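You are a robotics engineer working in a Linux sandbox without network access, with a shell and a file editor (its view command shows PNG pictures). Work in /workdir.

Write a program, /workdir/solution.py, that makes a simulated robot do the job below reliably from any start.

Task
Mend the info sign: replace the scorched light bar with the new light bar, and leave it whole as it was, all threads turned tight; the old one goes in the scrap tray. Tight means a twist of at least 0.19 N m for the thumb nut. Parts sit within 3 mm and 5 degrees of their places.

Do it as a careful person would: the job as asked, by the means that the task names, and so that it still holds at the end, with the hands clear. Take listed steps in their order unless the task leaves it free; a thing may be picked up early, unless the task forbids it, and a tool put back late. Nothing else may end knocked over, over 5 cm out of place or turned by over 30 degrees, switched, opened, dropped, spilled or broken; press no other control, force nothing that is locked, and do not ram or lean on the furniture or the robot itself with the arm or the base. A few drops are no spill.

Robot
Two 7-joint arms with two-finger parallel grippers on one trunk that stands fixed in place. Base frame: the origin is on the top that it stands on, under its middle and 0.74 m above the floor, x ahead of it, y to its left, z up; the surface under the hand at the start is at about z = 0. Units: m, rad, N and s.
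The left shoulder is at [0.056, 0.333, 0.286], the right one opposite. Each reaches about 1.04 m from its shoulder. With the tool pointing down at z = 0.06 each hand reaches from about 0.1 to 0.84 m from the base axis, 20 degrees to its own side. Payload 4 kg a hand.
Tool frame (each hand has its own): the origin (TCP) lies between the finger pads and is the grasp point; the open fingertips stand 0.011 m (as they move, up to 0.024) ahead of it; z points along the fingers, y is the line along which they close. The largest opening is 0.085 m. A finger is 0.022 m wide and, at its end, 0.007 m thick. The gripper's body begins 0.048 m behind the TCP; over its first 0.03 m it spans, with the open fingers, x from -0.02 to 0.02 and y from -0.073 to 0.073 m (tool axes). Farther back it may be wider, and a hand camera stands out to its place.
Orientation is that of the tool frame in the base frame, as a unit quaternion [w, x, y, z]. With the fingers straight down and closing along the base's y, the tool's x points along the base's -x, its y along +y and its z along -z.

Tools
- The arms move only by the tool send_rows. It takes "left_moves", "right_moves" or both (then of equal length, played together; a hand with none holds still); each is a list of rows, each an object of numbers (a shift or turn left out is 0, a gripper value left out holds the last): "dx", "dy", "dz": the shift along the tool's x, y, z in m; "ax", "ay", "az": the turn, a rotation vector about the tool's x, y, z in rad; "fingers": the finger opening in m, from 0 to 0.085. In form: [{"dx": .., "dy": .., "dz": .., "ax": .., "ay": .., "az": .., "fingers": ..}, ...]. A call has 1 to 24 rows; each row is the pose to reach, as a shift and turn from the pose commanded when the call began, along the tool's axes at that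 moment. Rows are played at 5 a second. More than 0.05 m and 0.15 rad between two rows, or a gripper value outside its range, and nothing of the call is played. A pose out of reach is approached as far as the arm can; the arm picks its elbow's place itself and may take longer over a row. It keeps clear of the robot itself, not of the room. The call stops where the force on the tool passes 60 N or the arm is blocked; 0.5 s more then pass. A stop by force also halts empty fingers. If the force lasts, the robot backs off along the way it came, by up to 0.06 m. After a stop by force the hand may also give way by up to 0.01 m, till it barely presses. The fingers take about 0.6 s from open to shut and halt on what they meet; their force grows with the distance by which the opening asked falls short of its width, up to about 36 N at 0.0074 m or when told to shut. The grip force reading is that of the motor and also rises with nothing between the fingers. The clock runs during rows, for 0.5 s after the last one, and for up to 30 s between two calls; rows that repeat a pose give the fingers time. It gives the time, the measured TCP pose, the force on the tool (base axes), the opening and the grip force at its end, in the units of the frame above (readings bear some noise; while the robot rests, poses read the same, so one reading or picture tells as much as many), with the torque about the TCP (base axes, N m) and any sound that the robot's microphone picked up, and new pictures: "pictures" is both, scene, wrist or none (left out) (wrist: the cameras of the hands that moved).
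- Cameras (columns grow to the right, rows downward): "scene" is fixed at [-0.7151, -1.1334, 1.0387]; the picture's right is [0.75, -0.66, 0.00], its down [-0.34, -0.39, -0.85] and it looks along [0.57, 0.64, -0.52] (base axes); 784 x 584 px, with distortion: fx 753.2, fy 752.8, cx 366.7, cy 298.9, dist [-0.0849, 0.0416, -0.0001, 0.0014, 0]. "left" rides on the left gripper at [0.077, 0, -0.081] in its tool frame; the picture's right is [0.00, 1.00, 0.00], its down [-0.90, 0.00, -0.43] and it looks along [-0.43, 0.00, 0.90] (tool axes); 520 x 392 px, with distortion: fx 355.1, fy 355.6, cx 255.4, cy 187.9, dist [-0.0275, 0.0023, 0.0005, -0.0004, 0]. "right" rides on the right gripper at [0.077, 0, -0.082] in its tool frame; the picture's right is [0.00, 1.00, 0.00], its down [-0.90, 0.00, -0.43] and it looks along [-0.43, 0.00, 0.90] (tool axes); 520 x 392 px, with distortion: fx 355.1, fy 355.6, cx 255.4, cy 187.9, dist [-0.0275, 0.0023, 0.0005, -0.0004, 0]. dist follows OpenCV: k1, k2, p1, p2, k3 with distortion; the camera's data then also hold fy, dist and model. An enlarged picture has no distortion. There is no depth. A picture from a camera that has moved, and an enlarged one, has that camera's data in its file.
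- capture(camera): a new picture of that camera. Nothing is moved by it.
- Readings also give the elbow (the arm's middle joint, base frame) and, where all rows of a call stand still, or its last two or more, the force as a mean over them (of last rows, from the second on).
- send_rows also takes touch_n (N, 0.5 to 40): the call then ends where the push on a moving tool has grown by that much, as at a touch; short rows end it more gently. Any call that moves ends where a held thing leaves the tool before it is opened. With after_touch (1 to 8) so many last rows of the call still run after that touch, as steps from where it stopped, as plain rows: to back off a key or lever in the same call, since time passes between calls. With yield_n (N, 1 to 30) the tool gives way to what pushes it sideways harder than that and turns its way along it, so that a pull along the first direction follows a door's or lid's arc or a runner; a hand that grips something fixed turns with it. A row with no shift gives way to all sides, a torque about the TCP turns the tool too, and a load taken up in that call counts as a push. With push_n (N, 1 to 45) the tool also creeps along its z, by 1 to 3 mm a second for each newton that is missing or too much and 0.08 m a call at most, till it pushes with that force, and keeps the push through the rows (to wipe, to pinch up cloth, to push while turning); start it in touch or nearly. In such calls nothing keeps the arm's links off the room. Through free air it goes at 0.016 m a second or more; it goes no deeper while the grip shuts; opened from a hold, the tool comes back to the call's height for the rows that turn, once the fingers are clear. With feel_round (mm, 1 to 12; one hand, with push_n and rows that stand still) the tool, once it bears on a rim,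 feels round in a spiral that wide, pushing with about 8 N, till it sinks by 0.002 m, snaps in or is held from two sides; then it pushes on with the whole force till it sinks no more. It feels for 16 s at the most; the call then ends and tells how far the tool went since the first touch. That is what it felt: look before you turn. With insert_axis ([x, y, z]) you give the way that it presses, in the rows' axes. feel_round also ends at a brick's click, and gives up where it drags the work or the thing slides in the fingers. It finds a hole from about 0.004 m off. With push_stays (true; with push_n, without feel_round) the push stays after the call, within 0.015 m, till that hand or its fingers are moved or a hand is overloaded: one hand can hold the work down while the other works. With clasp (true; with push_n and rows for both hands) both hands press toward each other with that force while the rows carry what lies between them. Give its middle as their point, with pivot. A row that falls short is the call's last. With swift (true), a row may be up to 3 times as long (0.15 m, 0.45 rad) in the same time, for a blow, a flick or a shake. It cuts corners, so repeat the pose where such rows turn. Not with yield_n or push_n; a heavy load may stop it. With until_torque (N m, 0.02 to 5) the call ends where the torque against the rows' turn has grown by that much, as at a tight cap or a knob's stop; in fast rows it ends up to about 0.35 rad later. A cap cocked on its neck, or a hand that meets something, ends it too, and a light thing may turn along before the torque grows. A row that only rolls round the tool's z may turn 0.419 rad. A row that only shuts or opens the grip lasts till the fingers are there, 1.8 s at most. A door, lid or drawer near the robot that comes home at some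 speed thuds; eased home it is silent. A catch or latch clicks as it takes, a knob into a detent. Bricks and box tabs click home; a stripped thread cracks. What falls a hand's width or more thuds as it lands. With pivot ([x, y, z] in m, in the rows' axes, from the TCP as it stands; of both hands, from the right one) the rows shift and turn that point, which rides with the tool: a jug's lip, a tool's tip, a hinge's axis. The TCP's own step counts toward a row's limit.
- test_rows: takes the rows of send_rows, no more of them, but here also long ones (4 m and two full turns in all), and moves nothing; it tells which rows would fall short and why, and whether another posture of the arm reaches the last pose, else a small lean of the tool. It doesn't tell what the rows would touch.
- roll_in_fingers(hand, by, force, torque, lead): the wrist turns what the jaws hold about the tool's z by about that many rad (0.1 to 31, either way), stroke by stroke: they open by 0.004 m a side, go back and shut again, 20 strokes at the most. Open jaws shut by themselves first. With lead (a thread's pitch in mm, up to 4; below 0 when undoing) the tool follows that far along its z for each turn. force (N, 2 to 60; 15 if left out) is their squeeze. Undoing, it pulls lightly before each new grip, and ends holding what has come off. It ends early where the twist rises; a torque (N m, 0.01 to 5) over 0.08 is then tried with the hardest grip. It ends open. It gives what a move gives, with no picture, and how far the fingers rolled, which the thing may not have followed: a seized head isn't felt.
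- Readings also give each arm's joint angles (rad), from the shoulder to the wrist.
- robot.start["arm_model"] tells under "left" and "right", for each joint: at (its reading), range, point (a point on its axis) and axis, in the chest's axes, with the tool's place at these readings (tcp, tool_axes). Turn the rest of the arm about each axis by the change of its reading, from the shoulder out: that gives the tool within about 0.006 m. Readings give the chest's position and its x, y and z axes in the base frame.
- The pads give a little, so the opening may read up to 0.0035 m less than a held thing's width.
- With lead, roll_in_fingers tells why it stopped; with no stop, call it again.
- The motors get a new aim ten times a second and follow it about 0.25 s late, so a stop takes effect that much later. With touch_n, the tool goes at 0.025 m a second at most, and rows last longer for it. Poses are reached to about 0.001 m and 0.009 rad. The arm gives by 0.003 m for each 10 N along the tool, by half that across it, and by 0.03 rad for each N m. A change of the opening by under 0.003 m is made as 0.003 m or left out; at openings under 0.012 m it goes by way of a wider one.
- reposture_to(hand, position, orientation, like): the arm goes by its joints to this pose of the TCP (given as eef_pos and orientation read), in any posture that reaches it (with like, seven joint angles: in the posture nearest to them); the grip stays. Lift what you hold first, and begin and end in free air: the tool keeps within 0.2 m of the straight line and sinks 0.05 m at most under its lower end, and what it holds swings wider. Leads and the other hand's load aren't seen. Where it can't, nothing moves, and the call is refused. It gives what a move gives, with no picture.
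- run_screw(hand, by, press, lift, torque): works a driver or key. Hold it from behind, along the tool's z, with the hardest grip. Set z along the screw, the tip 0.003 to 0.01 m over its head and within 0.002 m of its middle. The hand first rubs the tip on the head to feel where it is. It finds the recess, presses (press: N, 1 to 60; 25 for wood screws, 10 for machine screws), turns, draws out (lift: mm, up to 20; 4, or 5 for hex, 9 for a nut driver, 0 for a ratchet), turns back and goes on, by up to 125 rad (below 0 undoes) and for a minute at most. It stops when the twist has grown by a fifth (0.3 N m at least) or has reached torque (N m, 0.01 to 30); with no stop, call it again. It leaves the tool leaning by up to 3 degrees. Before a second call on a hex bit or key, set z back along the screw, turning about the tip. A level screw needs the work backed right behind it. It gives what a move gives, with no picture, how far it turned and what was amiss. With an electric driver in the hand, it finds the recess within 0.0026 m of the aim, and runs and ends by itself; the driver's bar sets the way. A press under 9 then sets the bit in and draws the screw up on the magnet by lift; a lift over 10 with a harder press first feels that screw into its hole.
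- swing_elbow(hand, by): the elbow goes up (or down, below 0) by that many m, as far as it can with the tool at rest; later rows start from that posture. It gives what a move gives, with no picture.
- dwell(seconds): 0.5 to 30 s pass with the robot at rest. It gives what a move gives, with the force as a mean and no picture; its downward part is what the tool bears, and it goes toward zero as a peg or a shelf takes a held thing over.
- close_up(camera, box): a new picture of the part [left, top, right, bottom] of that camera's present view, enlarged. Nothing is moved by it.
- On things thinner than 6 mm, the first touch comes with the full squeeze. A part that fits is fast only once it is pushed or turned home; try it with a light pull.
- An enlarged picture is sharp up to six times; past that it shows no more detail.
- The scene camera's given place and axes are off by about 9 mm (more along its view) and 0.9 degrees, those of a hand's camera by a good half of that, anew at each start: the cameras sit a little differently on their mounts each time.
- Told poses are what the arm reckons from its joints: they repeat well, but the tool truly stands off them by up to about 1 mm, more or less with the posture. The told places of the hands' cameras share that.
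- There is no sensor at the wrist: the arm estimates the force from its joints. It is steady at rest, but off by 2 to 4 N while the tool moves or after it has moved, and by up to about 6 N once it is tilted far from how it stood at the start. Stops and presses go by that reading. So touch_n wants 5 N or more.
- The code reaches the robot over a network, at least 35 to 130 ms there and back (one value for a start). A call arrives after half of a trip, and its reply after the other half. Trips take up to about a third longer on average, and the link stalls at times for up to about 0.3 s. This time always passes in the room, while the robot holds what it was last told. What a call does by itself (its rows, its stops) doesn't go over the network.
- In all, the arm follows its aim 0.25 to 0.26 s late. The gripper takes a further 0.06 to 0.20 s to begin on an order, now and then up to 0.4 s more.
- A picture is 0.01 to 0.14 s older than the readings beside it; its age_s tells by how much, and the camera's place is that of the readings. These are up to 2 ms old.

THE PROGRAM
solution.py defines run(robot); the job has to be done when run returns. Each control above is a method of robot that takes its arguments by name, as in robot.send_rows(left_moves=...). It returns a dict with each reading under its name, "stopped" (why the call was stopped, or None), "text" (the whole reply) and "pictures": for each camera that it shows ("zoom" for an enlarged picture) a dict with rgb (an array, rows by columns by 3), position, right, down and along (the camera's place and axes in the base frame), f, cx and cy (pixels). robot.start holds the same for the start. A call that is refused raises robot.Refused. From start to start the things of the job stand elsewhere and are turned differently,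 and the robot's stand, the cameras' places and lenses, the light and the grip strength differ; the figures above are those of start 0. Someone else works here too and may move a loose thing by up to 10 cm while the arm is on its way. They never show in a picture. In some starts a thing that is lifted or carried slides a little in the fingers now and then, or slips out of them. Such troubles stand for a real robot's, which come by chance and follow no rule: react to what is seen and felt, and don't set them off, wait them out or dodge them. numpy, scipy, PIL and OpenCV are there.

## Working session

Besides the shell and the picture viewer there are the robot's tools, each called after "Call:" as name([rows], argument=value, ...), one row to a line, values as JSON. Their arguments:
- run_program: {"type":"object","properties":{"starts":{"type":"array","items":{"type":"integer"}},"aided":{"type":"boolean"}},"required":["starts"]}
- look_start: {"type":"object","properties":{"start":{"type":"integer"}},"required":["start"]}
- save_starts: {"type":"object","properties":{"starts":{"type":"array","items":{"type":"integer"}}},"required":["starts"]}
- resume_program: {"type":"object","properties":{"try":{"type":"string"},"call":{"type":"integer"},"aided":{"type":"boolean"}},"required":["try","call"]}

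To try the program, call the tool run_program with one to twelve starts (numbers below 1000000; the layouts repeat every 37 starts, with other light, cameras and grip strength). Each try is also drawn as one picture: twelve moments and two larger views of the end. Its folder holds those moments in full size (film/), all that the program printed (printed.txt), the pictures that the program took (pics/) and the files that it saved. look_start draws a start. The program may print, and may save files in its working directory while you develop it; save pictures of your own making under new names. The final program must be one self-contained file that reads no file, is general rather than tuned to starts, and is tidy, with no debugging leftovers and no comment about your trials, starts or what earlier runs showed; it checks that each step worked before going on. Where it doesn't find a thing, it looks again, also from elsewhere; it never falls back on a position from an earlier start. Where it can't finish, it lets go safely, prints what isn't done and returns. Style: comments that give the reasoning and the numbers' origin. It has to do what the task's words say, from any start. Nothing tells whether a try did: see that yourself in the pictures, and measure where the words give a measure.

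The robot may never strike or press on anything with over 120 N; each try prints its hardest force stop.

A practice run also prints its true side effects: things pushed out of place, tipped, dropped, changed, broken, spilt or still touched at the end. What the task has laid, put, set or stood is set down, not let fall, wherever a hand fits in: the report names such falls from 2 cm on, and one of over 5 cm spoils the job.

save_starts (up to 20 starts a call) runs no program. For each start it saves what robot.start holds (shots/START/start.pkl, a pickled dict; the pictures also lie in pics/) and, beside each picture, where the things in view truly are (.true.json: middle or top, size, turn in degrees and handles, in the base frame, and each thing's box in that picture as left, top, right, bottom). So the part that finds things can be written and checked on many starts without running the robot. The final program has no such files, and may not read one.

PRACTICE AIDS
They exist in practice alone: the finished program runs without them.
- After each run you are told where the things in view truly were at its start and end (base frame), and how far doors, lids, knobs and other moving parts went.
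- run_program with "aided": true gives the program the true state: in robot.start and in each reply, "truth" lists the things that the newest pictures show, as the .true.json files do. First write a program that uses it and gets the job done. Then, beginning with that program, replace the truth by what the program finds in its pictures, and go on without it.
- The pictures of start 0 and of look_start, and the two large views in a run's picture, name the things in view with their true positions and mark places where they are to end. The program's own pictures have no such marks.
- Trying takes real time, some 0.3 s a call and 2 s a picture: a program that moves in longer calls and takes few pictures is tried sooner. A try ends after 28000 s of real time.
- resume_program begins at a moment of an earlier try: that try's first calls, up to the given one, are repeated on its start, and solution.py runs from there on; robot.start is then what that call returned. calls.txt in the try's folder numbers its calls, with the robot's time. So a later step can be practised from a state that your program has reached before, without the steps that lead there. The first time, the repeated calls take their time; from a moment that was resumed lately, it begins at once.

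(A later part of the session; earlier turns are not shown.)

View /workdir/dev/m.jpg

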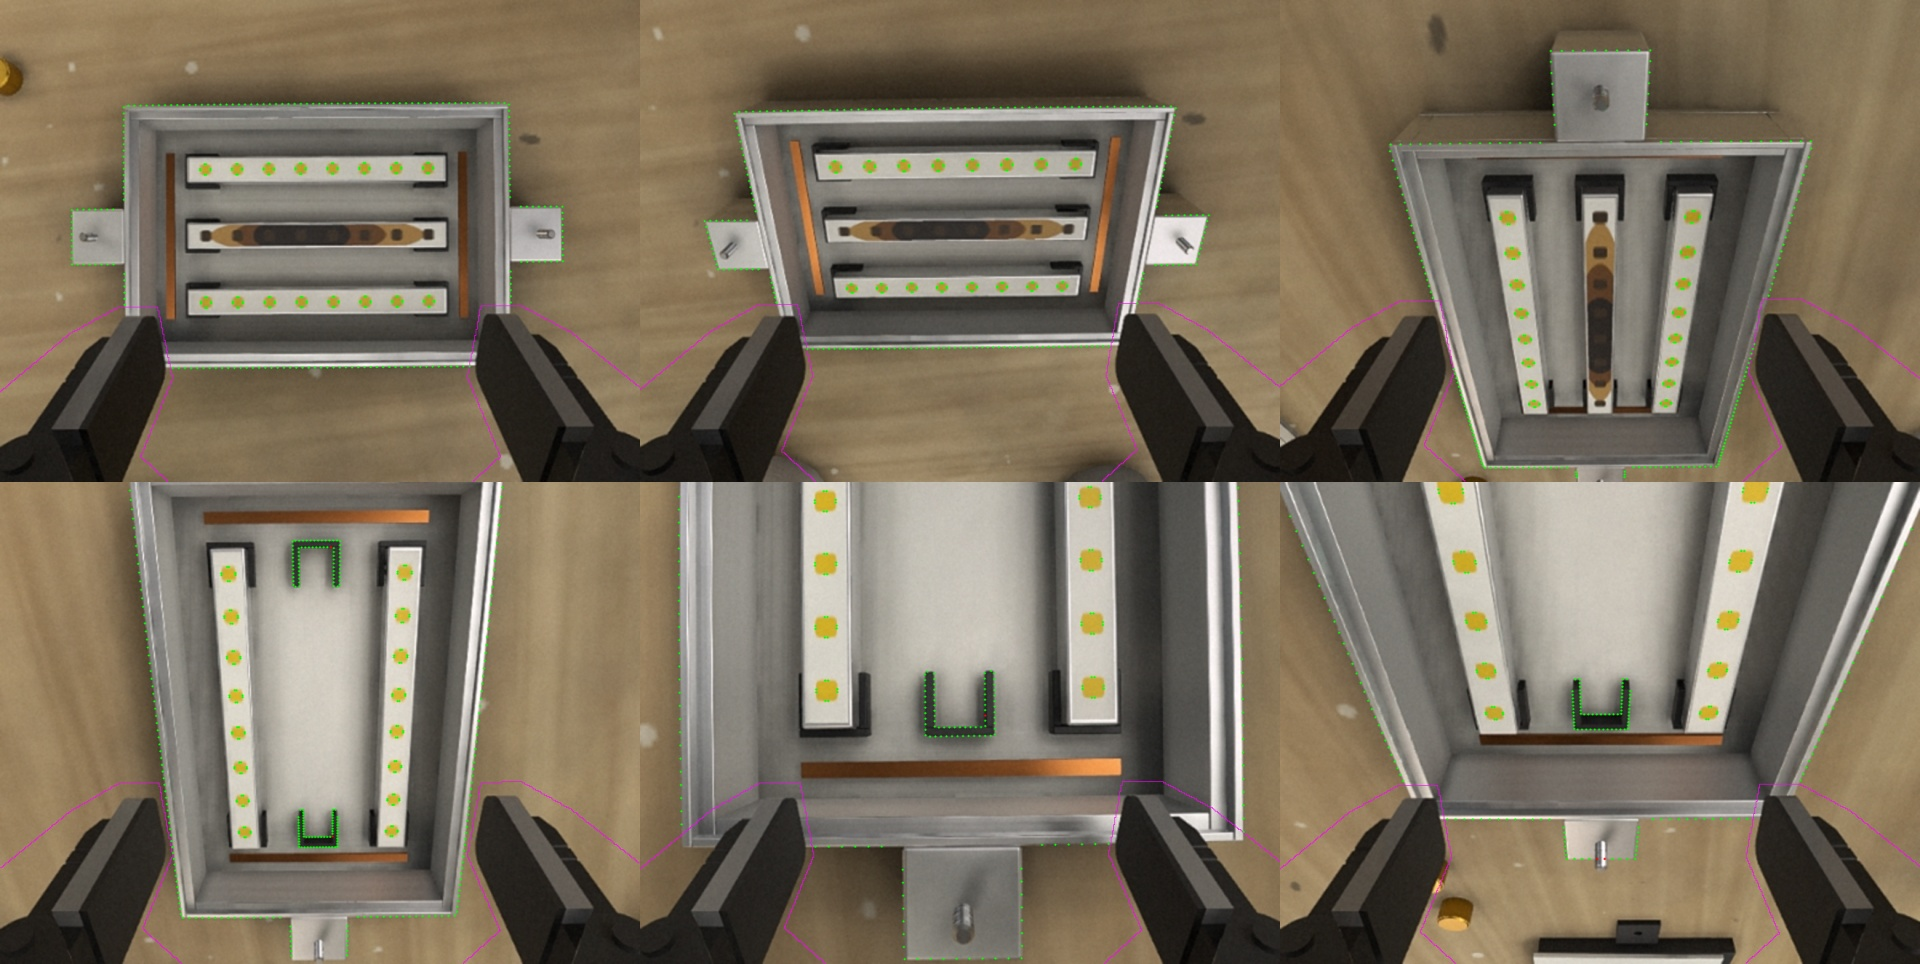

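```bash
cd /workdir; ls; ls src dev runs; wc -l src/* dev/*.py; cat src/a_geometry.py src/b_shapes.py
```

```text
dev
pics
runs
shots
solution.py
src
start0
dev:
dims.py
dims2.py
lib.py
lst.py
m.jpg
m005.jpg
m011.jpg
m012.jpg
m014.jpg
m2.jpg
mont.py
plan.png
plan.py
sheet0.jpg
sheet1.jpg
sheet2.jpg
sheet3.jpg
survey.py
t1.py
t2.py
x1.py
x10.py
x11.py
x12.py
x13.py
x14.py
x15.py
x16.py
x17.py
x2.py
x3.py
x4.py
x5.py
x6.py
x7.py
x8.py
x9.py
xlib.py

runs:
002_start1
004_start3
005_start3
006_start3
007_start3
008_start3
009_start3
010_start3
011_start3
012_start3
013_start3
014_start3
015_start3
016_start3
017_start3
018_start3
019_start3
020_start3
021_start3
022_start3
023_start0
023_start10
023_start11
023_start15
023_start20
023_start5

src:
a_geometry.py
b_shapes.py
c_vision.py
   64 src/a_geometry.py
  115 src/b_shapes.py
  260 src/c_vision.py
   51 dev/dims.py
   29 dev/dims2.py
   24 dev/lib.py
   18 dev/lst.py
   13 dev/mont.py
   27 dev/plan.py
   18 dev/survey.py
   13 dev/t1.py
   23 dev/t2.py
   22 dev/x1.py
   21 dev/x10.py
   20 dev/x11.py
   17 dev/x12.py
   14 dev/x13.py
   14 dev/x14.py
    8 dev/x15.py
   14 dev/x16.py
   29 dev/x17.py
   17 dev/x2.py
   18 dev/x3.py
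   17 dev/x4.py
   19 dev/x5.py
   28 dev/x6.py
   26 dev/x7.py
   11 dev/x8.py
   21 dev/x9.py
  110 dev/xlib.py
 1081 total
import itertools

import cv2
import numpy as np
from scipy.spatial.transform import Rotation

MM = 0.001
DEG = np.pi / 180
UP = np.array([0.0, 0.0, 1.0])


# ---------------------------------------------------------------- geometry
# A pose is a 4 x 4 matrix; lengths are in m, in the base frame unless said otherwise.

def motion(shift=(0, 0, 0), turn=(0, 0, 0)):
    pose = np.eye(4)
    pose[:3, :3] = cv2.Rodrigues(np.array(turn, float))[0]
    pose[:3, 3] = shift
    return pose


def level(x, y, z=0.0, yaw=0.0):
    return motion((x, y, z), (0, 0, yaw))


def inverse(pose):
    back = np.eye(4)
    back[:3, :3] = pose[:3, :3].T
    back[:3, 3] = -pose[:3, :3].T @ pose[:3, 3]
    return back


def apply(pose, points):
    return np.asarray(points, float) @ pose[:3, :3].T + pose[:3, 3]


def shifted(pose, by):
    return motion(by) @ pose


def raised(pose, height):
    return shifted(pose, height * UP)


def step_between(start, end):
    """Shift and rotation vector that lead from one pose to another, in the first one's axes."""
    step = inverse(start) @ end
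    return np.r_[step[:3, 3], Rotation.from_matrix(step[:3, :3]).as_rotvec()]


def yaw_of(pose):
    return np.arctan2(pose[1, 0] - pose[0, 1], pose[0, 0] + pose[1, 1])


def tilt_of(pose):
    return np.arccos(np.clip(pose[2, 2], -1, 1))


def wrap(angle):
    return (angle + np.pi) % (2 * np.pi) - np.pi


def length(vector):
    return np.linalg.norm(vector, axis=-1)


# ---------------------------------------------------------------- the parts
# Sizes were measured in the hand cameras' pictures. A part's origin lies under its middle, at
# the height of its underside; x runs along its length, and the dot of the "i" is towards +y.

RED, GREEN, BLUE, WARMTH, REDNESS = range(5)    # the channels in which edges are sought

RIM_Z = 0.040           # top of the housing's rim and lugs: the frame lies here
FACE_Z = 0.036          # the face lies in a recess, flush with the rim
SLOT_Z = 0.005          # the bars lie on the housing's floor
SLOT_YS = (-0.046, 0.0, 0.046)
STUD_X, STUD_TOP = 0.145, 0.054
EAR = 0.005             # thickness of the frame's ears, on which the nuts bear
RAIL_Y, RAIL_WIDTH, RAIL_TOP = 0.0785, 0.013, 0.013
NUT_RADIUS, NUT_HEIGHT = 0.0125, 0.016
BAR = np.array([0.18, 0.018, 0.015])
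LED_XS = (np.arange(8) - 3.5) * 0.022
TRAY_FLOOR = 0.004
SHEET_WIDTH, SHEET_TOP, SHEET_LEAN, SHEET_FOOT = 0.42, 0.265, 0.135, 0.195


def rectangle(half_x, half_y, x=0.0, y=0.0):
    return np.array([(-1, -1), (1, -1), (1, 1), (-1, 1), (-1, -1)]) * (half_x, half_y) + (x, y)


def circle(radius, x=0.0, y=0.0):
    angles = np.linspace(0, 2 * np.pi, 73)
    return radius * np.c_[np.cos(angles), np.sin(angles)] + (x, y)


def outline(path, low, high, channel, sign, gap=0.004):
    """Points along an edge: x, y, outward normal, heights of the wall's foot and top, the channel
    that shows the edge, and whether the inside (left of the path) is higher (+1) or lower in it."""
    path = np.asarray(path, float)
    legs = np.diff(path, axis=0)
    marks = np.r_[0, np.cumsum(length(legs))]
    count = max(1, round(marks[-1] / gap))
    along = (np.arange(count) + 0.5) * marks[-1] / count
    leg = np.searchsorted(marks, along) - 1
    way = legs[leg] / length(legs[leg])[:, None]
    points = path[leg] + way * (along - marks[leg])[:, None]
    return np.c_[points, way[:, 1], -way[:, 0], np.tile((low, high, channel, sign), (count, 1))]


def both_ends(edges):
    return np.r_[edges, edges * (-1, -1, -1, -1, 1, 1, 1, 1)]


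def box(half_x, half_y, low, high, x=0.0, y=0.0):
    return [(x - half_x, y - half_y, low), (x + half_x, y + half_y, high)]


class Shape:
    """What a part looks like: its edges, and boxes that stand for its body."""

    def __init__(self, edges, boxes):
        self.edges = np.vstack(edges)
        self.boxes = np.array(boxes, float).reshape(-1, 2, 3)

    def moved(self, x, y, z):
        return Shape([self.edges + (x, y, 0, 0, z, z, 0, 0)], self.boxes + (x, y, z))

    def __add__(self, other):
        return Shape([self.edges, other.edges], np.r_[self.boxes, other.boxes])


# The frame's corners are bevelled, which shortens its walls by about 0.4 mm at either end.
FRAME = Shape(
    [outline(rectangle(0.1119, 0.0719)[::-1], 0.0005, 0.0127, RED, -1),
     both_ends(outline([(0.125, 0.022), (0.125, 0.085), (-0.125, 0.085), (-0.125, 0.022)],
                       0.0005, 0.0127, RED, -1)),
     both_ends(outline([(0.130, -0.018), (0.160, -0.018), (0.160, 0.018), (0.130, 0.018)],
                       0.0005, 0.0048, RED, -1))],
    [box(0.125, 0.0065, 0, RAIL_TOP, y=y) for y in (-RAIL_Y, RAIL_Y)]
    + [box(0.0065, 0.085, 0, RAIL_TOP, x=x) for x in (-0.1185, 0.1185)]
    + [box(0.0175, 0.018, 0, EAR, x=x) for x in (-0.1425, 0.1425)])
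FACE = Shape(
    [outline(circle(0.064), 0.004, 0.004, RED, -1),
     outline(rectangle(0.0108, 0.0298, y=-0.015), 0.004, 0.0215, RED, 1),
     outline(circle(0.0119, y=0.036), 0.004, 0.0215, RED, 1)],
    [box(0.1215, 0.0815, 0, 0.004), box(0.011, 0.030, 0.004, 0.0215, y=-0.015),
     box(0.009, 0.009, 0.004, 0.0215, y=0.036)])
NUT = Shape([outline(circle(NUT_RADIUS), 0, NUT_HEIGHT, WARMTH, 1, gap=0.0015)],
            [box(0.009, 0.009, 0, NUT_HEIGHT)])
SIGN = FRAME.moved(0, 0, RIM_Z) + FACE.moved(0, 0, FACE_Z)
# The housing's bright walls mirror the bench, so its outline is always that of its top.
HOUSING = Shape(
    [both_ends(outline([(0.125, 0.022), (0.125, 0.085), (-0.125, 0.085), (-0.125, 0.022)],
                       RIM_Z, RIM_Z, WARMTH, -1)),
     both_ends(outline([(0.130, -0.018), (0.1596, -0.018), (0.1596, 0.018), (0.130, 0.018)],
                       0.0396, 0.0396, WARMTH, -1))],
    [box(0.003, 0.085, 0, RIM_Z, x=x) for x in (-0.122, 0.122)]
    + [box(0.125, 0.003, 0, RIM_Z, y=y) for y in (-0.082, 0.082)]
    + [box(0.017, 0.018, 0, 0.0396, x=x) for x in (-0.1425, 0.1425)])
CRADLES = Shape(
    [both_ends(outline([(0.070, -0.0126), (0.0936, -0.0126), (0.0936, 0.0126), (0.070, 0.0126),
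                        (0.070, 0.0096), (0.0906, 0.0096), (0.0906, -0.0096), (0.070, -0.0096),
                        (0.070, -0.0126)], 0, 0.0075, RED, -1, gap=0.002))],
    [box(0.011, 0.0015, 0, 0.007, x=x, y=y) for x in (-0.082, 0.082) for y in (-0.0111, 0.0111)]
    + [box(0.0015, 0.0126, 0, 0.007, x=x) for x in (-0.0921, 0.0921)])
LEDS = Shape([outline(rectangle(0.0036, 0.0037, x=x), BAR[2], BAR[2], BLUE, -1, gap=0.0036)
              for x in LED_XS], [box(*BAR[:2] / 2, 0, BAR[2])])
BAR_BODY = Shape([outline(rectangle(*BAR[:2] / 2), 0, BAR[2], WARMTH, -1)], LEDS.boxes)
NEW_BAR = BAR_BODY + LEDS
TRAY = Shape([outline(rectangle(0.12, 0.055), 0, 0.028, REDNESS, 1, gap=0.006)],
             [box(0.12, 0.055, 0, TRAY_FLOOR)])
# The leaflet is an A3 sheet that leans back towards +y; its origin is the middle of its foot.
LEAFLET = Shape(
    [outline([(-SHEET_WIDTH / 2, 0), (SHEET_WIDTH / 2, 0)], 0, 0, BLUE, 1, gap=0.01),
     outline([(SHEET_WIDTH / 2, SHEET_LEAN), (-SHEET_WIDTH / 2, SHEET_LEAN)], SHEET_TOP, SHEET_TOP,
             BLUE, 1, gap=0.01)]
    + [outline([(side * SHEET_WIDTH / 2, share * SHEET_LEAN + side * y) for y in (-MM, MM)],
               share * SHEET_TOP, share * SHEET_TOP, BLUE, 1)
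       for side in (-1, 1) for share in np.linspace(0.02, 0.98, 25)], [])
```

```bash
cd /workdir; cat src/c_vision.py; cat dev/lib.py dev/lst.py dev/t2.py
```

```text
# ---------------------------------------------------------------- seeing

class Camera:
    """What is learnt about a camera: how it truly sits on its mount, and its colour cast."""

    def __init__(self):
        self.mount = np.eye(4)
        self.gain = np.ones(3, np.float32)


def finger_reach(opening):
    """How far the fingertips stand ahead of the TCP (the linkage swings them on an arc)."""
    return np.interp(opening, (0.025, 0.05, 0.085), (0.024, 0.021, 0.011))


class View:
    def __init__(self, picture, camera, tool=None, opening=0.0):
        self.camera, self.tool = camera, tool
        self.told = np.eye(4)
        self.told[:3] = np.transpose([picture[key] for key in ("right", "down", "along", "position")])
        self.focal = np.array([picture["f"], picture.get("fy", picture["f"])])
        self.centre = np.array([picture["cx"], picture["cy"]])
        self.dist = np.r_[picture.get("dist", []), np.zeros(4)][:4]
        self.rgb = np.asarray(picture["rgb"], np.float32) / 255
        self.size = np.array(self.rgb.shape[1::-1])
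        self.opening = opening
        self.refresh()

    def refresh(self):
        """Works out what depends on the camera's calibration."""
        self.pose = self.told @ self.camera.mount
        red, green, blue = cv2.split(cv2.GaussianBlur(self.rgb * self.camera.gain, (0, 0), 0.7))
        self.channels = np.array([red, green, blue, (red - blue) / (red + blue + 0.05),
                                  (red - green) / (red + green + 0.05)])
        self.clear = np.ones(self.rgb.shape[:2], np.uint8)
        if self.tool is not None:
            self.mask_fingers()

    def mask_fingers(self):
        tip, inner = finger_reach(self.opening), self.opening / 2
        pad = [(x, y, z) for x in (-0.012, 0.012) for y in (inner - 0.001, inner + 0.009)
               for z in (tip + 0.001, tip - 0.04)]
        pad += [(x, inner + 0.016, tip - 0.010) for x in (-0.012, 0.012)]
        pad += [(x, inner + 0.022, tip - 0.040) for x in (-0.014, 0.014)]
        link = [(x, y, z) for x in (-0.02, 0.02) for y, z in (
            (inner, tip - 0.036), (inner + 0.022, tip - 0.036), (0.5 * inner + 0.05, -0.045),
            (0.002, -0.055), (0.07, -0.06))]
        for corners, side in itertools.product((pad, link), (1, -1)):
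            pixels = self.project(apply(self.tool, np.multiply(corners, (1, side, 1))), lens=False)
            cv2.fillConvexPoly(self.clear, cv2.convexHull(pixels.astype(np.int32)), 0)

    def project(self, points, pose=None, lens=True):
        local = apply(inverse(self.pose if pose is None else pose), points)
        flat = local[..., :2] / np.maximum(local[..., 2:], 0.005)
        if lens:
            k1, k2, p1, p2 = self.dist
            x, y = flat[..., 0], flat[..., 1]
            r2 = np.minimum(x * x + y * y, 2.0)
            flat = flat * (1 + k1 * r2 + k2 * r2 * r2)[..., None] + np.stack(
                [2 * p1 * x * y + p2 * (r2 + 2 * x * x), p1 * (r2 + 2 * y * y) + 2 * p2 * x * y], -1)
        return flat * self.focal + self.centre

    def shows(self, pixels, border=1):
        inside = np.all((pixels > border) & (pixels < self.size - 1 - border), -1)
        column, row = np.moveaxis(np.clip(pixels, 0, self.size - 1).astype(int), -1, 0)
        return inside & (self.clear[row, column] > 0)

    def sample(self, channel, pixels):
        return cv2.remap(self.channels[channel], pixels.astype(np.float32), None, cv2.INTER_LINEAR,
                         borderMode=cv2.BORDER_REPLICATE)


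class Thing:
    """A shape at a pose. After a fit, `support` is the share of its edges in view that were found
    where that pose puts them, and `seen` is the number of those edge points."""

    def __init__(self, shape, pose):
        self.shape, self.pose = shape, pose
        self.support, self.seen = 0.0, 0

    def hides(self, eye, points):
        """Which lines from the eye to the points pass through its body."""
        back = inverse(self.pose)
        start = apply(back, eye)
        ray = apply(back, points) - start
        shrunk = self.shape.boxes + np.array([[0.4 * MM], [-0.4 * MM]])
        ends = (shrunk - start)[:, :, None] / np.where(abs(ray) < 1e-9, 1e-9, ray)
        enter, leave = ends.min(1).max(-1), ends.max(1).min(-1)
        return np.any((enter < leave) & (enter < 1) & (leave > 0), 0)


def visible_edges(view, thing, others):
    """A thing's outline in a view: points in its own frame, their pixels, the outward normals in
    the picture, channels and signs. A wall that faces the camera is bounded by its foot, one that
    faces away by its top."""
    edges = thing.shape.edges
    eye = apply(inverse(thing.pose), view.pose[:3, 3])
    facing = np.sum((eye[:2] - edges[:, :2]) * edges[:, 2:4], 1) > 0
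    points = np.c_[edges[:, :2], np.where(facing, edges[:, 4], edges[:, 5])]
    world = apply(thing.pose, points)
    pixels = view.project(world)
    keep = view.shows(pixels, 3)
    for body in [thing, *others]:
        keep[keep] = ~body.hides(view.pose[:3, 3], world[keep])
    edges, points, pixels = edges[keep], points[keep], pixels[keep]
    along = view.project(apply(thing.pose, points + MM * np.c_[-edges[:, 3], edges[:, 2], 0 * pixels[:, 0]]))
    along -= pixels
    normals = np.c_[-along[:, 1], along[:, 0]] / length(along)[:, None]
    return points, pixels, normals, edges[:, 6].astype(int), edges[:, 7]


def find_edges(view, pixels, normals, channels, signs, reach):
    """How far out along each normal the strongest edge of the right sign lies (pixels), and its
    steepness (change per pixel)."""
    steps = np.arange(-reach - 1.5, reach + 1.6, 0.5)
    line = pixels[:, None] + normals[:, None] * steps[:, None]
    values = np.zeros(line.shape[:2], np.float32)
    for channel in np.unique(channels):
        values[channels == channel] = view.sample(channel, line[channels == channel])
    slope = (values[:, :-4] + values[:, 1:-3] - values[:, 3:-1] - values[:, 4:]) * signs[:, None] / 3
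    slope *= view.shows(line[:, :-4]) & view.shows(line[:, 4:])
    steps = steps[2:-2]
    peak = (slope[:, 1:-1] >= slope[:, :-2]) & (slope[:, 1:-1] > slope[:, 2:])
    best = np.argmax(peak * slope[:, 1:-1] * (1 - 0.5 * (steps[1:-1] / reach) ** 2), 1)
    rows = np.arange(len(best))
    before, top, after = (slope[rows, best + k] for k in range(3))
    between = 0.25 * (before - after) / np.minimum(before - 2 * top + after, -1e-6)
    bloom = 0.17 * signs * (channels <= BLUE)    # blur moves an edge towards its dark side
    return steps[best + 1] + np.clip(between, -0.25, 0.25) - bloom, top * peak[rows, best]


FAINT = 0.012       # the least steepness that counts as an edge: about three times the grain's
LYING = np.array([50 * MM, 50 * MM, 1 * MM, 0.2 * DEG, 0.2 * DEG, 30 * DEG])
LOOSE = np.array([50 * MM, 50 * MM, 20 * MM, 10 * DEG, 10 * DEG, 30 * DEG])
MOUNT = np.array([5 * MM] * 3 + [0.6 * DEG] * 3)    # the stated error of a hand camera's place


def fit(thing, views, spread=LYING, reach=12, others=(), calibrate=False):
    """Moves a thing until its edges lie on those in the views (robust Gauss-Newton, with the search
    narrowing from `reach` pixels). `spread` is how far it may plausibly be from its present pose,
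    in its own axes. With `calibrate`, the mount of the views' camera is solved for as well."""
    start, camera = thing.pose, views[0].camera
    spread = np.r_[spread, MOUNT] if calibrate else spread
    state = np.zeros(len(spread))
    if calibrate:
        state[6:] = step_between(np.eye(4), camera.mount)

    def project(view, points, state):
        pose = view.told @ motion(state[6:9], state[9:]) if calibrate else view.pose
        return view.project(apply(start @ motion(state[:3], state[3:6]), points), pose)

    for reach in [*np.geomspace(reach, 2, 2 + int(2 * np.log2(reach / 2))), 2]:
        slopes, misses, trusts = [np.zeros((0, len(state)))], [[]], [[]]
        for view in views:
            points, pixels, normals, channels, signs = visible_edges(view, thing, others)
            if len(points):
                miss, steepness = find_edges(view, pixels, normals, channels, signs, round(reach))
                slopes.append(np.transpose([
                    np.sum((project(view, points, state + nudge) - pixels) * normals, 1) / 1e-5
                    for nudge in 1e-5 * np.eye(len(state))]))
                misses.append(miss)
                trusts.append((steepness > FAINT) * np.minimum(steepness / (4 * FAINT), 1))
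        slopes, misses, trusts = np.vstack(slopes), np.hstack(misses), np.hstack(trusts)
        change = np.zeros(len(state))
        for scale in np.geomspace(reach, max(reach / 6, 0.4), 6):
            # Neighbouring points share their errors, so each counts as good to 1 pixel only.
            weights = trusts / (1 + ((misses - slopes @ change) / scale) ** 2) ** 2
            change = np.linalg.solve(slopes.T * weights @ slopes + np.diag(spread ** -2.0),
                                     slopes.T * weights @ misses - state / spread ** 2)
        state += change
        thing.pose = start @ motion(state[:3], state[3:6])
        if calibrate:
            camera.mount = motion(state[6:9], state[9:])
            for view in views:
                view.pose = view.told @ camera.mount
    thing.seen = int(np.sum((trusts > 0) & (abs(misses - slopes @ change) < 1.2)))
    thing.support = thing.seen / max(len(misses), 1)
    return thing


class Plan:
    """A map of part of the bench seen from straight above; rows run along y, columns along x."""

    def __init__(self, low, high, cell):
        self.low, self.cell = np.array(low, float), cell
        self.xy = np.stack(np.meshgrid(*[np.arange(a, b, cell) for a, b in zip(low, high)]), -1)

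    def pixels(self, view, height):
        return view.project(np.dstack([self.xy, np.full(self.xy.shape[:2], height)]))

    def at(self, layer, points):
        """A layer's values under some points; nothing is known beyond the map."""
        cells = np.round((np.asarray(points)[..., :2] - self.low) / self.cell).astype(int)
        within = np.clip(cells, 0, np.array(layer.shape[::-1]) - 1)
        return layer[within[..., 1], within[..., 0]] * np.all(cells == within, -1)

    def slopes(self, views, channel, height):
        """The direction of edges at that height, averaged over the views: what lies at another
        height shifts from view to view and fades."""
        total, count = 0, 0
        for view in views:
            pixels = self.pixels(view, height)
            shown = cv2.erode(view.shows(pixels).astype(np.uint8), np.ones((5, 5)))[..., None]
            picture = cv2.GaussianBlur(view.sample(channel, pixels), (0, 0), 1.0)
            slope = np.dstack(np.gradient(picture)[::-1])
            total = total + shown * slope / (length(slope)[..., None] + 1.5 * FAINT)
            count = count + shown
        return cv2.GaussianBlur((total / np.maximum(count, 1)).astype(np.float32), (0, 0), 0.8)


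def search(shape, views, plan, height=0.0, turn=2 * np.pi, most=4):
    """The level poses on a plan at which a shape's outline best agrees with the edges in the views,
    best first. `turn` is the angle after which the shape looks the same again."""
    edges = shape.edges
    layers = np.c_[edges[:, 6], np.round(edges[:, 5] / 0.03)]
    groups = [edges[np.all(layers == layer, 1)] for layer in np.unique(layers, axis=0)]
    fields = [plan.slopes(views, int(group[0, 6]), height + group[:, 4:6].mean()) for group in groups]
    half = int(length(edges[:, :2]).max() / plan.cell) + 2
    fields = [np.pad(field, ((half, half), (half, half), (0, 0))) for field in fields]
    yaws = np.linspace(0, turn, int(turn * half / 2.5) + 1, endpoint=False)
    best, best_yaw = np.full(plan.xy.shape[:2], -1.0), np.zeros(plan.xy.shape[:2])
    for yaw in yaws:
        rotation, score = level(0, 0, 0, yaw)[:2, :2].T, 0
        for group, field in zip(groups, fields):
            columns, rows = np.round(group[:, :2] @ rotation / plan.cell).astype(int).T + half
            pattern = np.zeros((2 * half + 1, 2 * half + 1, 2), np.float32)
            np.add.at(pattern, (rows, columns), -group[:, 7:] * group[:, 2:4] @ rotation / len(edges))
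            score = score + cv2.matchTemplate(field, pattern, cv2.TM_CCORR)
        best_yaw[score > best] = yaw
        best = np.maximum(best, score)
    poses = []
    for _ in range(most):
        peak = np.unravel_index(np.argmax(best), best.shape)
        poses.append(level(*plan.xy[peak], height, best_yaw[peak]))
        best[length(plan.xy - plan.xy[peak]) < 0.02] = -1
    return poses


def balance_colours(camera, views):
    """Most of what a hand sees is the wooden bench; the colour cast is undone by giving that wood
    the colour it has in neutral light."""
    colours = np.vstack([view.rgb[view.clear > 0][::7] for view in views])
    warm = colours[colours[:, 0] > 1.2 * colours[:, 2]]
    camera.gain = (np.array([0.60, 0.51, 0.37]) / np.median(warm, 0)).astype(np.float32)
    for view in views:
        view.refresh()


def bare_bench(views, plan):
    """Where most of the views that show a spot show wood."""
    votes = np.zeros(plan.xy.shape[:2])
    for view in views:
        pixels = plan.pixels(view, 0.0)
        red, warmth, redness = (view.sample(channel, pixels) for channel in (RED, WARMTH, REDNESS))
        grain = np.sqrt(np.maximum(cv2.blur(red * red, (5, 5)) - cv2.blur(red, (5, 5)) ** 2, 0)) / (red + 0.05)
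        wood = (abs(warmth - 0.23) < 0.1) & (abs(redness - 0.078) < 0.035) & (red > 0.25) & (grain < 0.1)
        votes += view.shows(pixels) * np.where(wood, 1.01, -1)
    return votes > 0
import glob,sys,time
for _f in sorted(glob.glob('/workdir/src/*.py')): exec(compile(open(_f).read(),_f,'exec'))
sys.path.insert(0,'/workdir/dev')
from lst import load,sheet
def mkview(s,cam):
    T=np.eye(4); T[:3,:3]=s['R']; T[:3,3]=s['p']; return View(s,cam,T,s['w'])
def true(S,name):
    for s in S:
        t=s['truth']; t=t['things'] if isinstance(t,dict) else t
        for x in t or []:
            if x['name']==name: return level(*x['centre'][:2],0,np.radians(x['yaw']))
def draw(view,things,scale=2,others=()):
    im=np.clip(view.rgb*view.camera.gain*255,0,255).astype(np.uint8); im=cv2.resize(im,None,fx=scale,fy=scale,interpolation=cv2.INTER_CUBIC)
    m=cv2.resize(view.clear,None,fx=scale,fy=scale,interpolation=0); im[(m-cv2.erode(m,None))>0]=(255,0,255)
    for t in things:
        P,px,n,ch,sg=visible_edges(view,t,[o for o in list(things)+list(others) if o is not t])
        if not len(P): continue
        d,st=find_edges(view,px,n,ch,sg,2)
        for p,nn,dd,ss in zip(px,n,d,st):
            ok=ss>FAINT and abs(dd)<1.2
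            cv2.circle(im,tuple(np.round(((p+.5)*scale-.5)*16).astype(int)),int(8*scale+4),(0,255,0) if ok else (255,0,0),-1,cv2.LINE_AA,4)
    return im
def fmt(T): 
    return '(%.1f %.1f %.1f | %.2f %.2f %.2f)'%(*T[:3,3]*1000,*(T[2,1]/DEG,-T[2,0]/DEG),yaw_of(T)/DEG)
import pickle,sys,glob,numpy as np,cv2
np.set_printoptions(precision=3,suppress=True,linewidth=170)
def load(run,hand='*'):
    out=[]
    for f in sorted(glob.glob(f'runs/{run}'+('' if run[-1]=='/' else '*/')+f'shots_{hand}.pkl')):
        for s in pickle.load(open(f,'rb')): s['hand']=f.split('_')[-1][:-4]; s['run']=f.split('/')[1]; out.append(s)
    return out
def sheet(ims,name,cols=6,w=320,tags=None):
    h=int(w*ims[0].shape[0]/ims[0].shape[1]); out=[]
    for i,im in enumerate(ims):
        im=cv2.resize(im,(w,h),interpolation=cv2.INTER_AREA)[:,:,::-1].copy()
        if tags: cv2.putText(im,str(tags[i]),(3,14),0,0.5,(0,255,255),1)
        out.append(im)
    while len(out)%cols: out.append(out[0]*0)
    cv2.imwrite(name,np.vstack([np.hstack(out[i:i+cols]) for i in range(0,len(out),cols)]))
if __name__=='__main__':
    S=[s for s in load(sys.argv[1]) if len(sys.argv)<3 or s['tag']==sys.argv[2]]
    sheet([s['rgb'] for s in S],'dev/m.jpg',int(sys.argv[3]) if len(sys.argv)>3 else 6,int(sys.argv[4]) if len(sys.argv)>4 else 320,[f"{i} {s['run'][4:]} {s['tag']}" for i,s in enumerate(S)])
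from lib import *
ims=[]
for st in (0,5,10,11,15,20):
    V=[]; A=load(f'023_start{st}/')
    for hand in ('left','right'):
        cam=Camera(); W=[mkview(s,cam) for s in A if s['tag']=='survey' and s['hand']==hand]; balance_colours(cam,W); V+=W
    plan=Plan((-0.1,-0.85),(1.0,0.85),0.005); found=[]
    for name,shape,turn,sp in (('sign frame',SIGN,2*np.pi,LYING),('new light bar',BAR_BODY,np.pi,LYING),('scrap tray',TRAY,np.pi,LYING),('repair leaflet',LEAFLET,2*np.pi,LYING)):
        t0=time.time(); P=search(shape,V,plan if shape is not LEAFLET else Plan((-0.1,-0.85),(1.0,0.85),0.01),turn=turn); t1=time.time()
        T=true(A,name); out=[]
        for p in P:
            best=max((fit(Thing(NEW_BAR if shape is BAR_BODY else shape,p),[v],sp,8) for v in V),key=lambda t:t.seen*t.support**2); out.append(best)
        print(st,name[:6],'%.0f %.0f %.0f'%(*T[:2,3]*1000,yaw_of(T)/DEG),round(t1-t0,1),' | '.join('%.0f %.0f %.0f s%.2f n%d'%(*t.pose[:2,3]*1000,yaw_of(t.pose)/DEG,t.support,t.seen) for t in out))
        found.append(out[0])
    free=bare_bench(V,plan); acc=0;cnt=0
    for v in V:
        px=plan.pixels(v,0); m=v.shows(px)[...,None]; acc=acc+m*np.dstack([v.sample(c,px) for c in range(3)]); cnt=cnt+m
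    im=(np.clip(acc/np.maximum(cnt,1),0,1)*255).astype(np.uint8); im2=im.copy(); im2[free]=(im2[free]*0.5+[0,120,0])
    for t in found:
        for p in apply(t.pose,np.c_[t.shape.edges[:,:2],t.shape.edges[:,5]]): 
            c=np.round((p[:2]-plan.low)/plan.cell).astype(int); im2[np.clip(c[1],0,339),np.clip(c[0],0,219)]=(255,255,0)
    ims+=[np.ascontiguousarray(np.transpose(i,(1,0,2))[::-1,::-1]) for i in (im,im2)]
sheet(ims,'dev/m.jpg',4,480)
```

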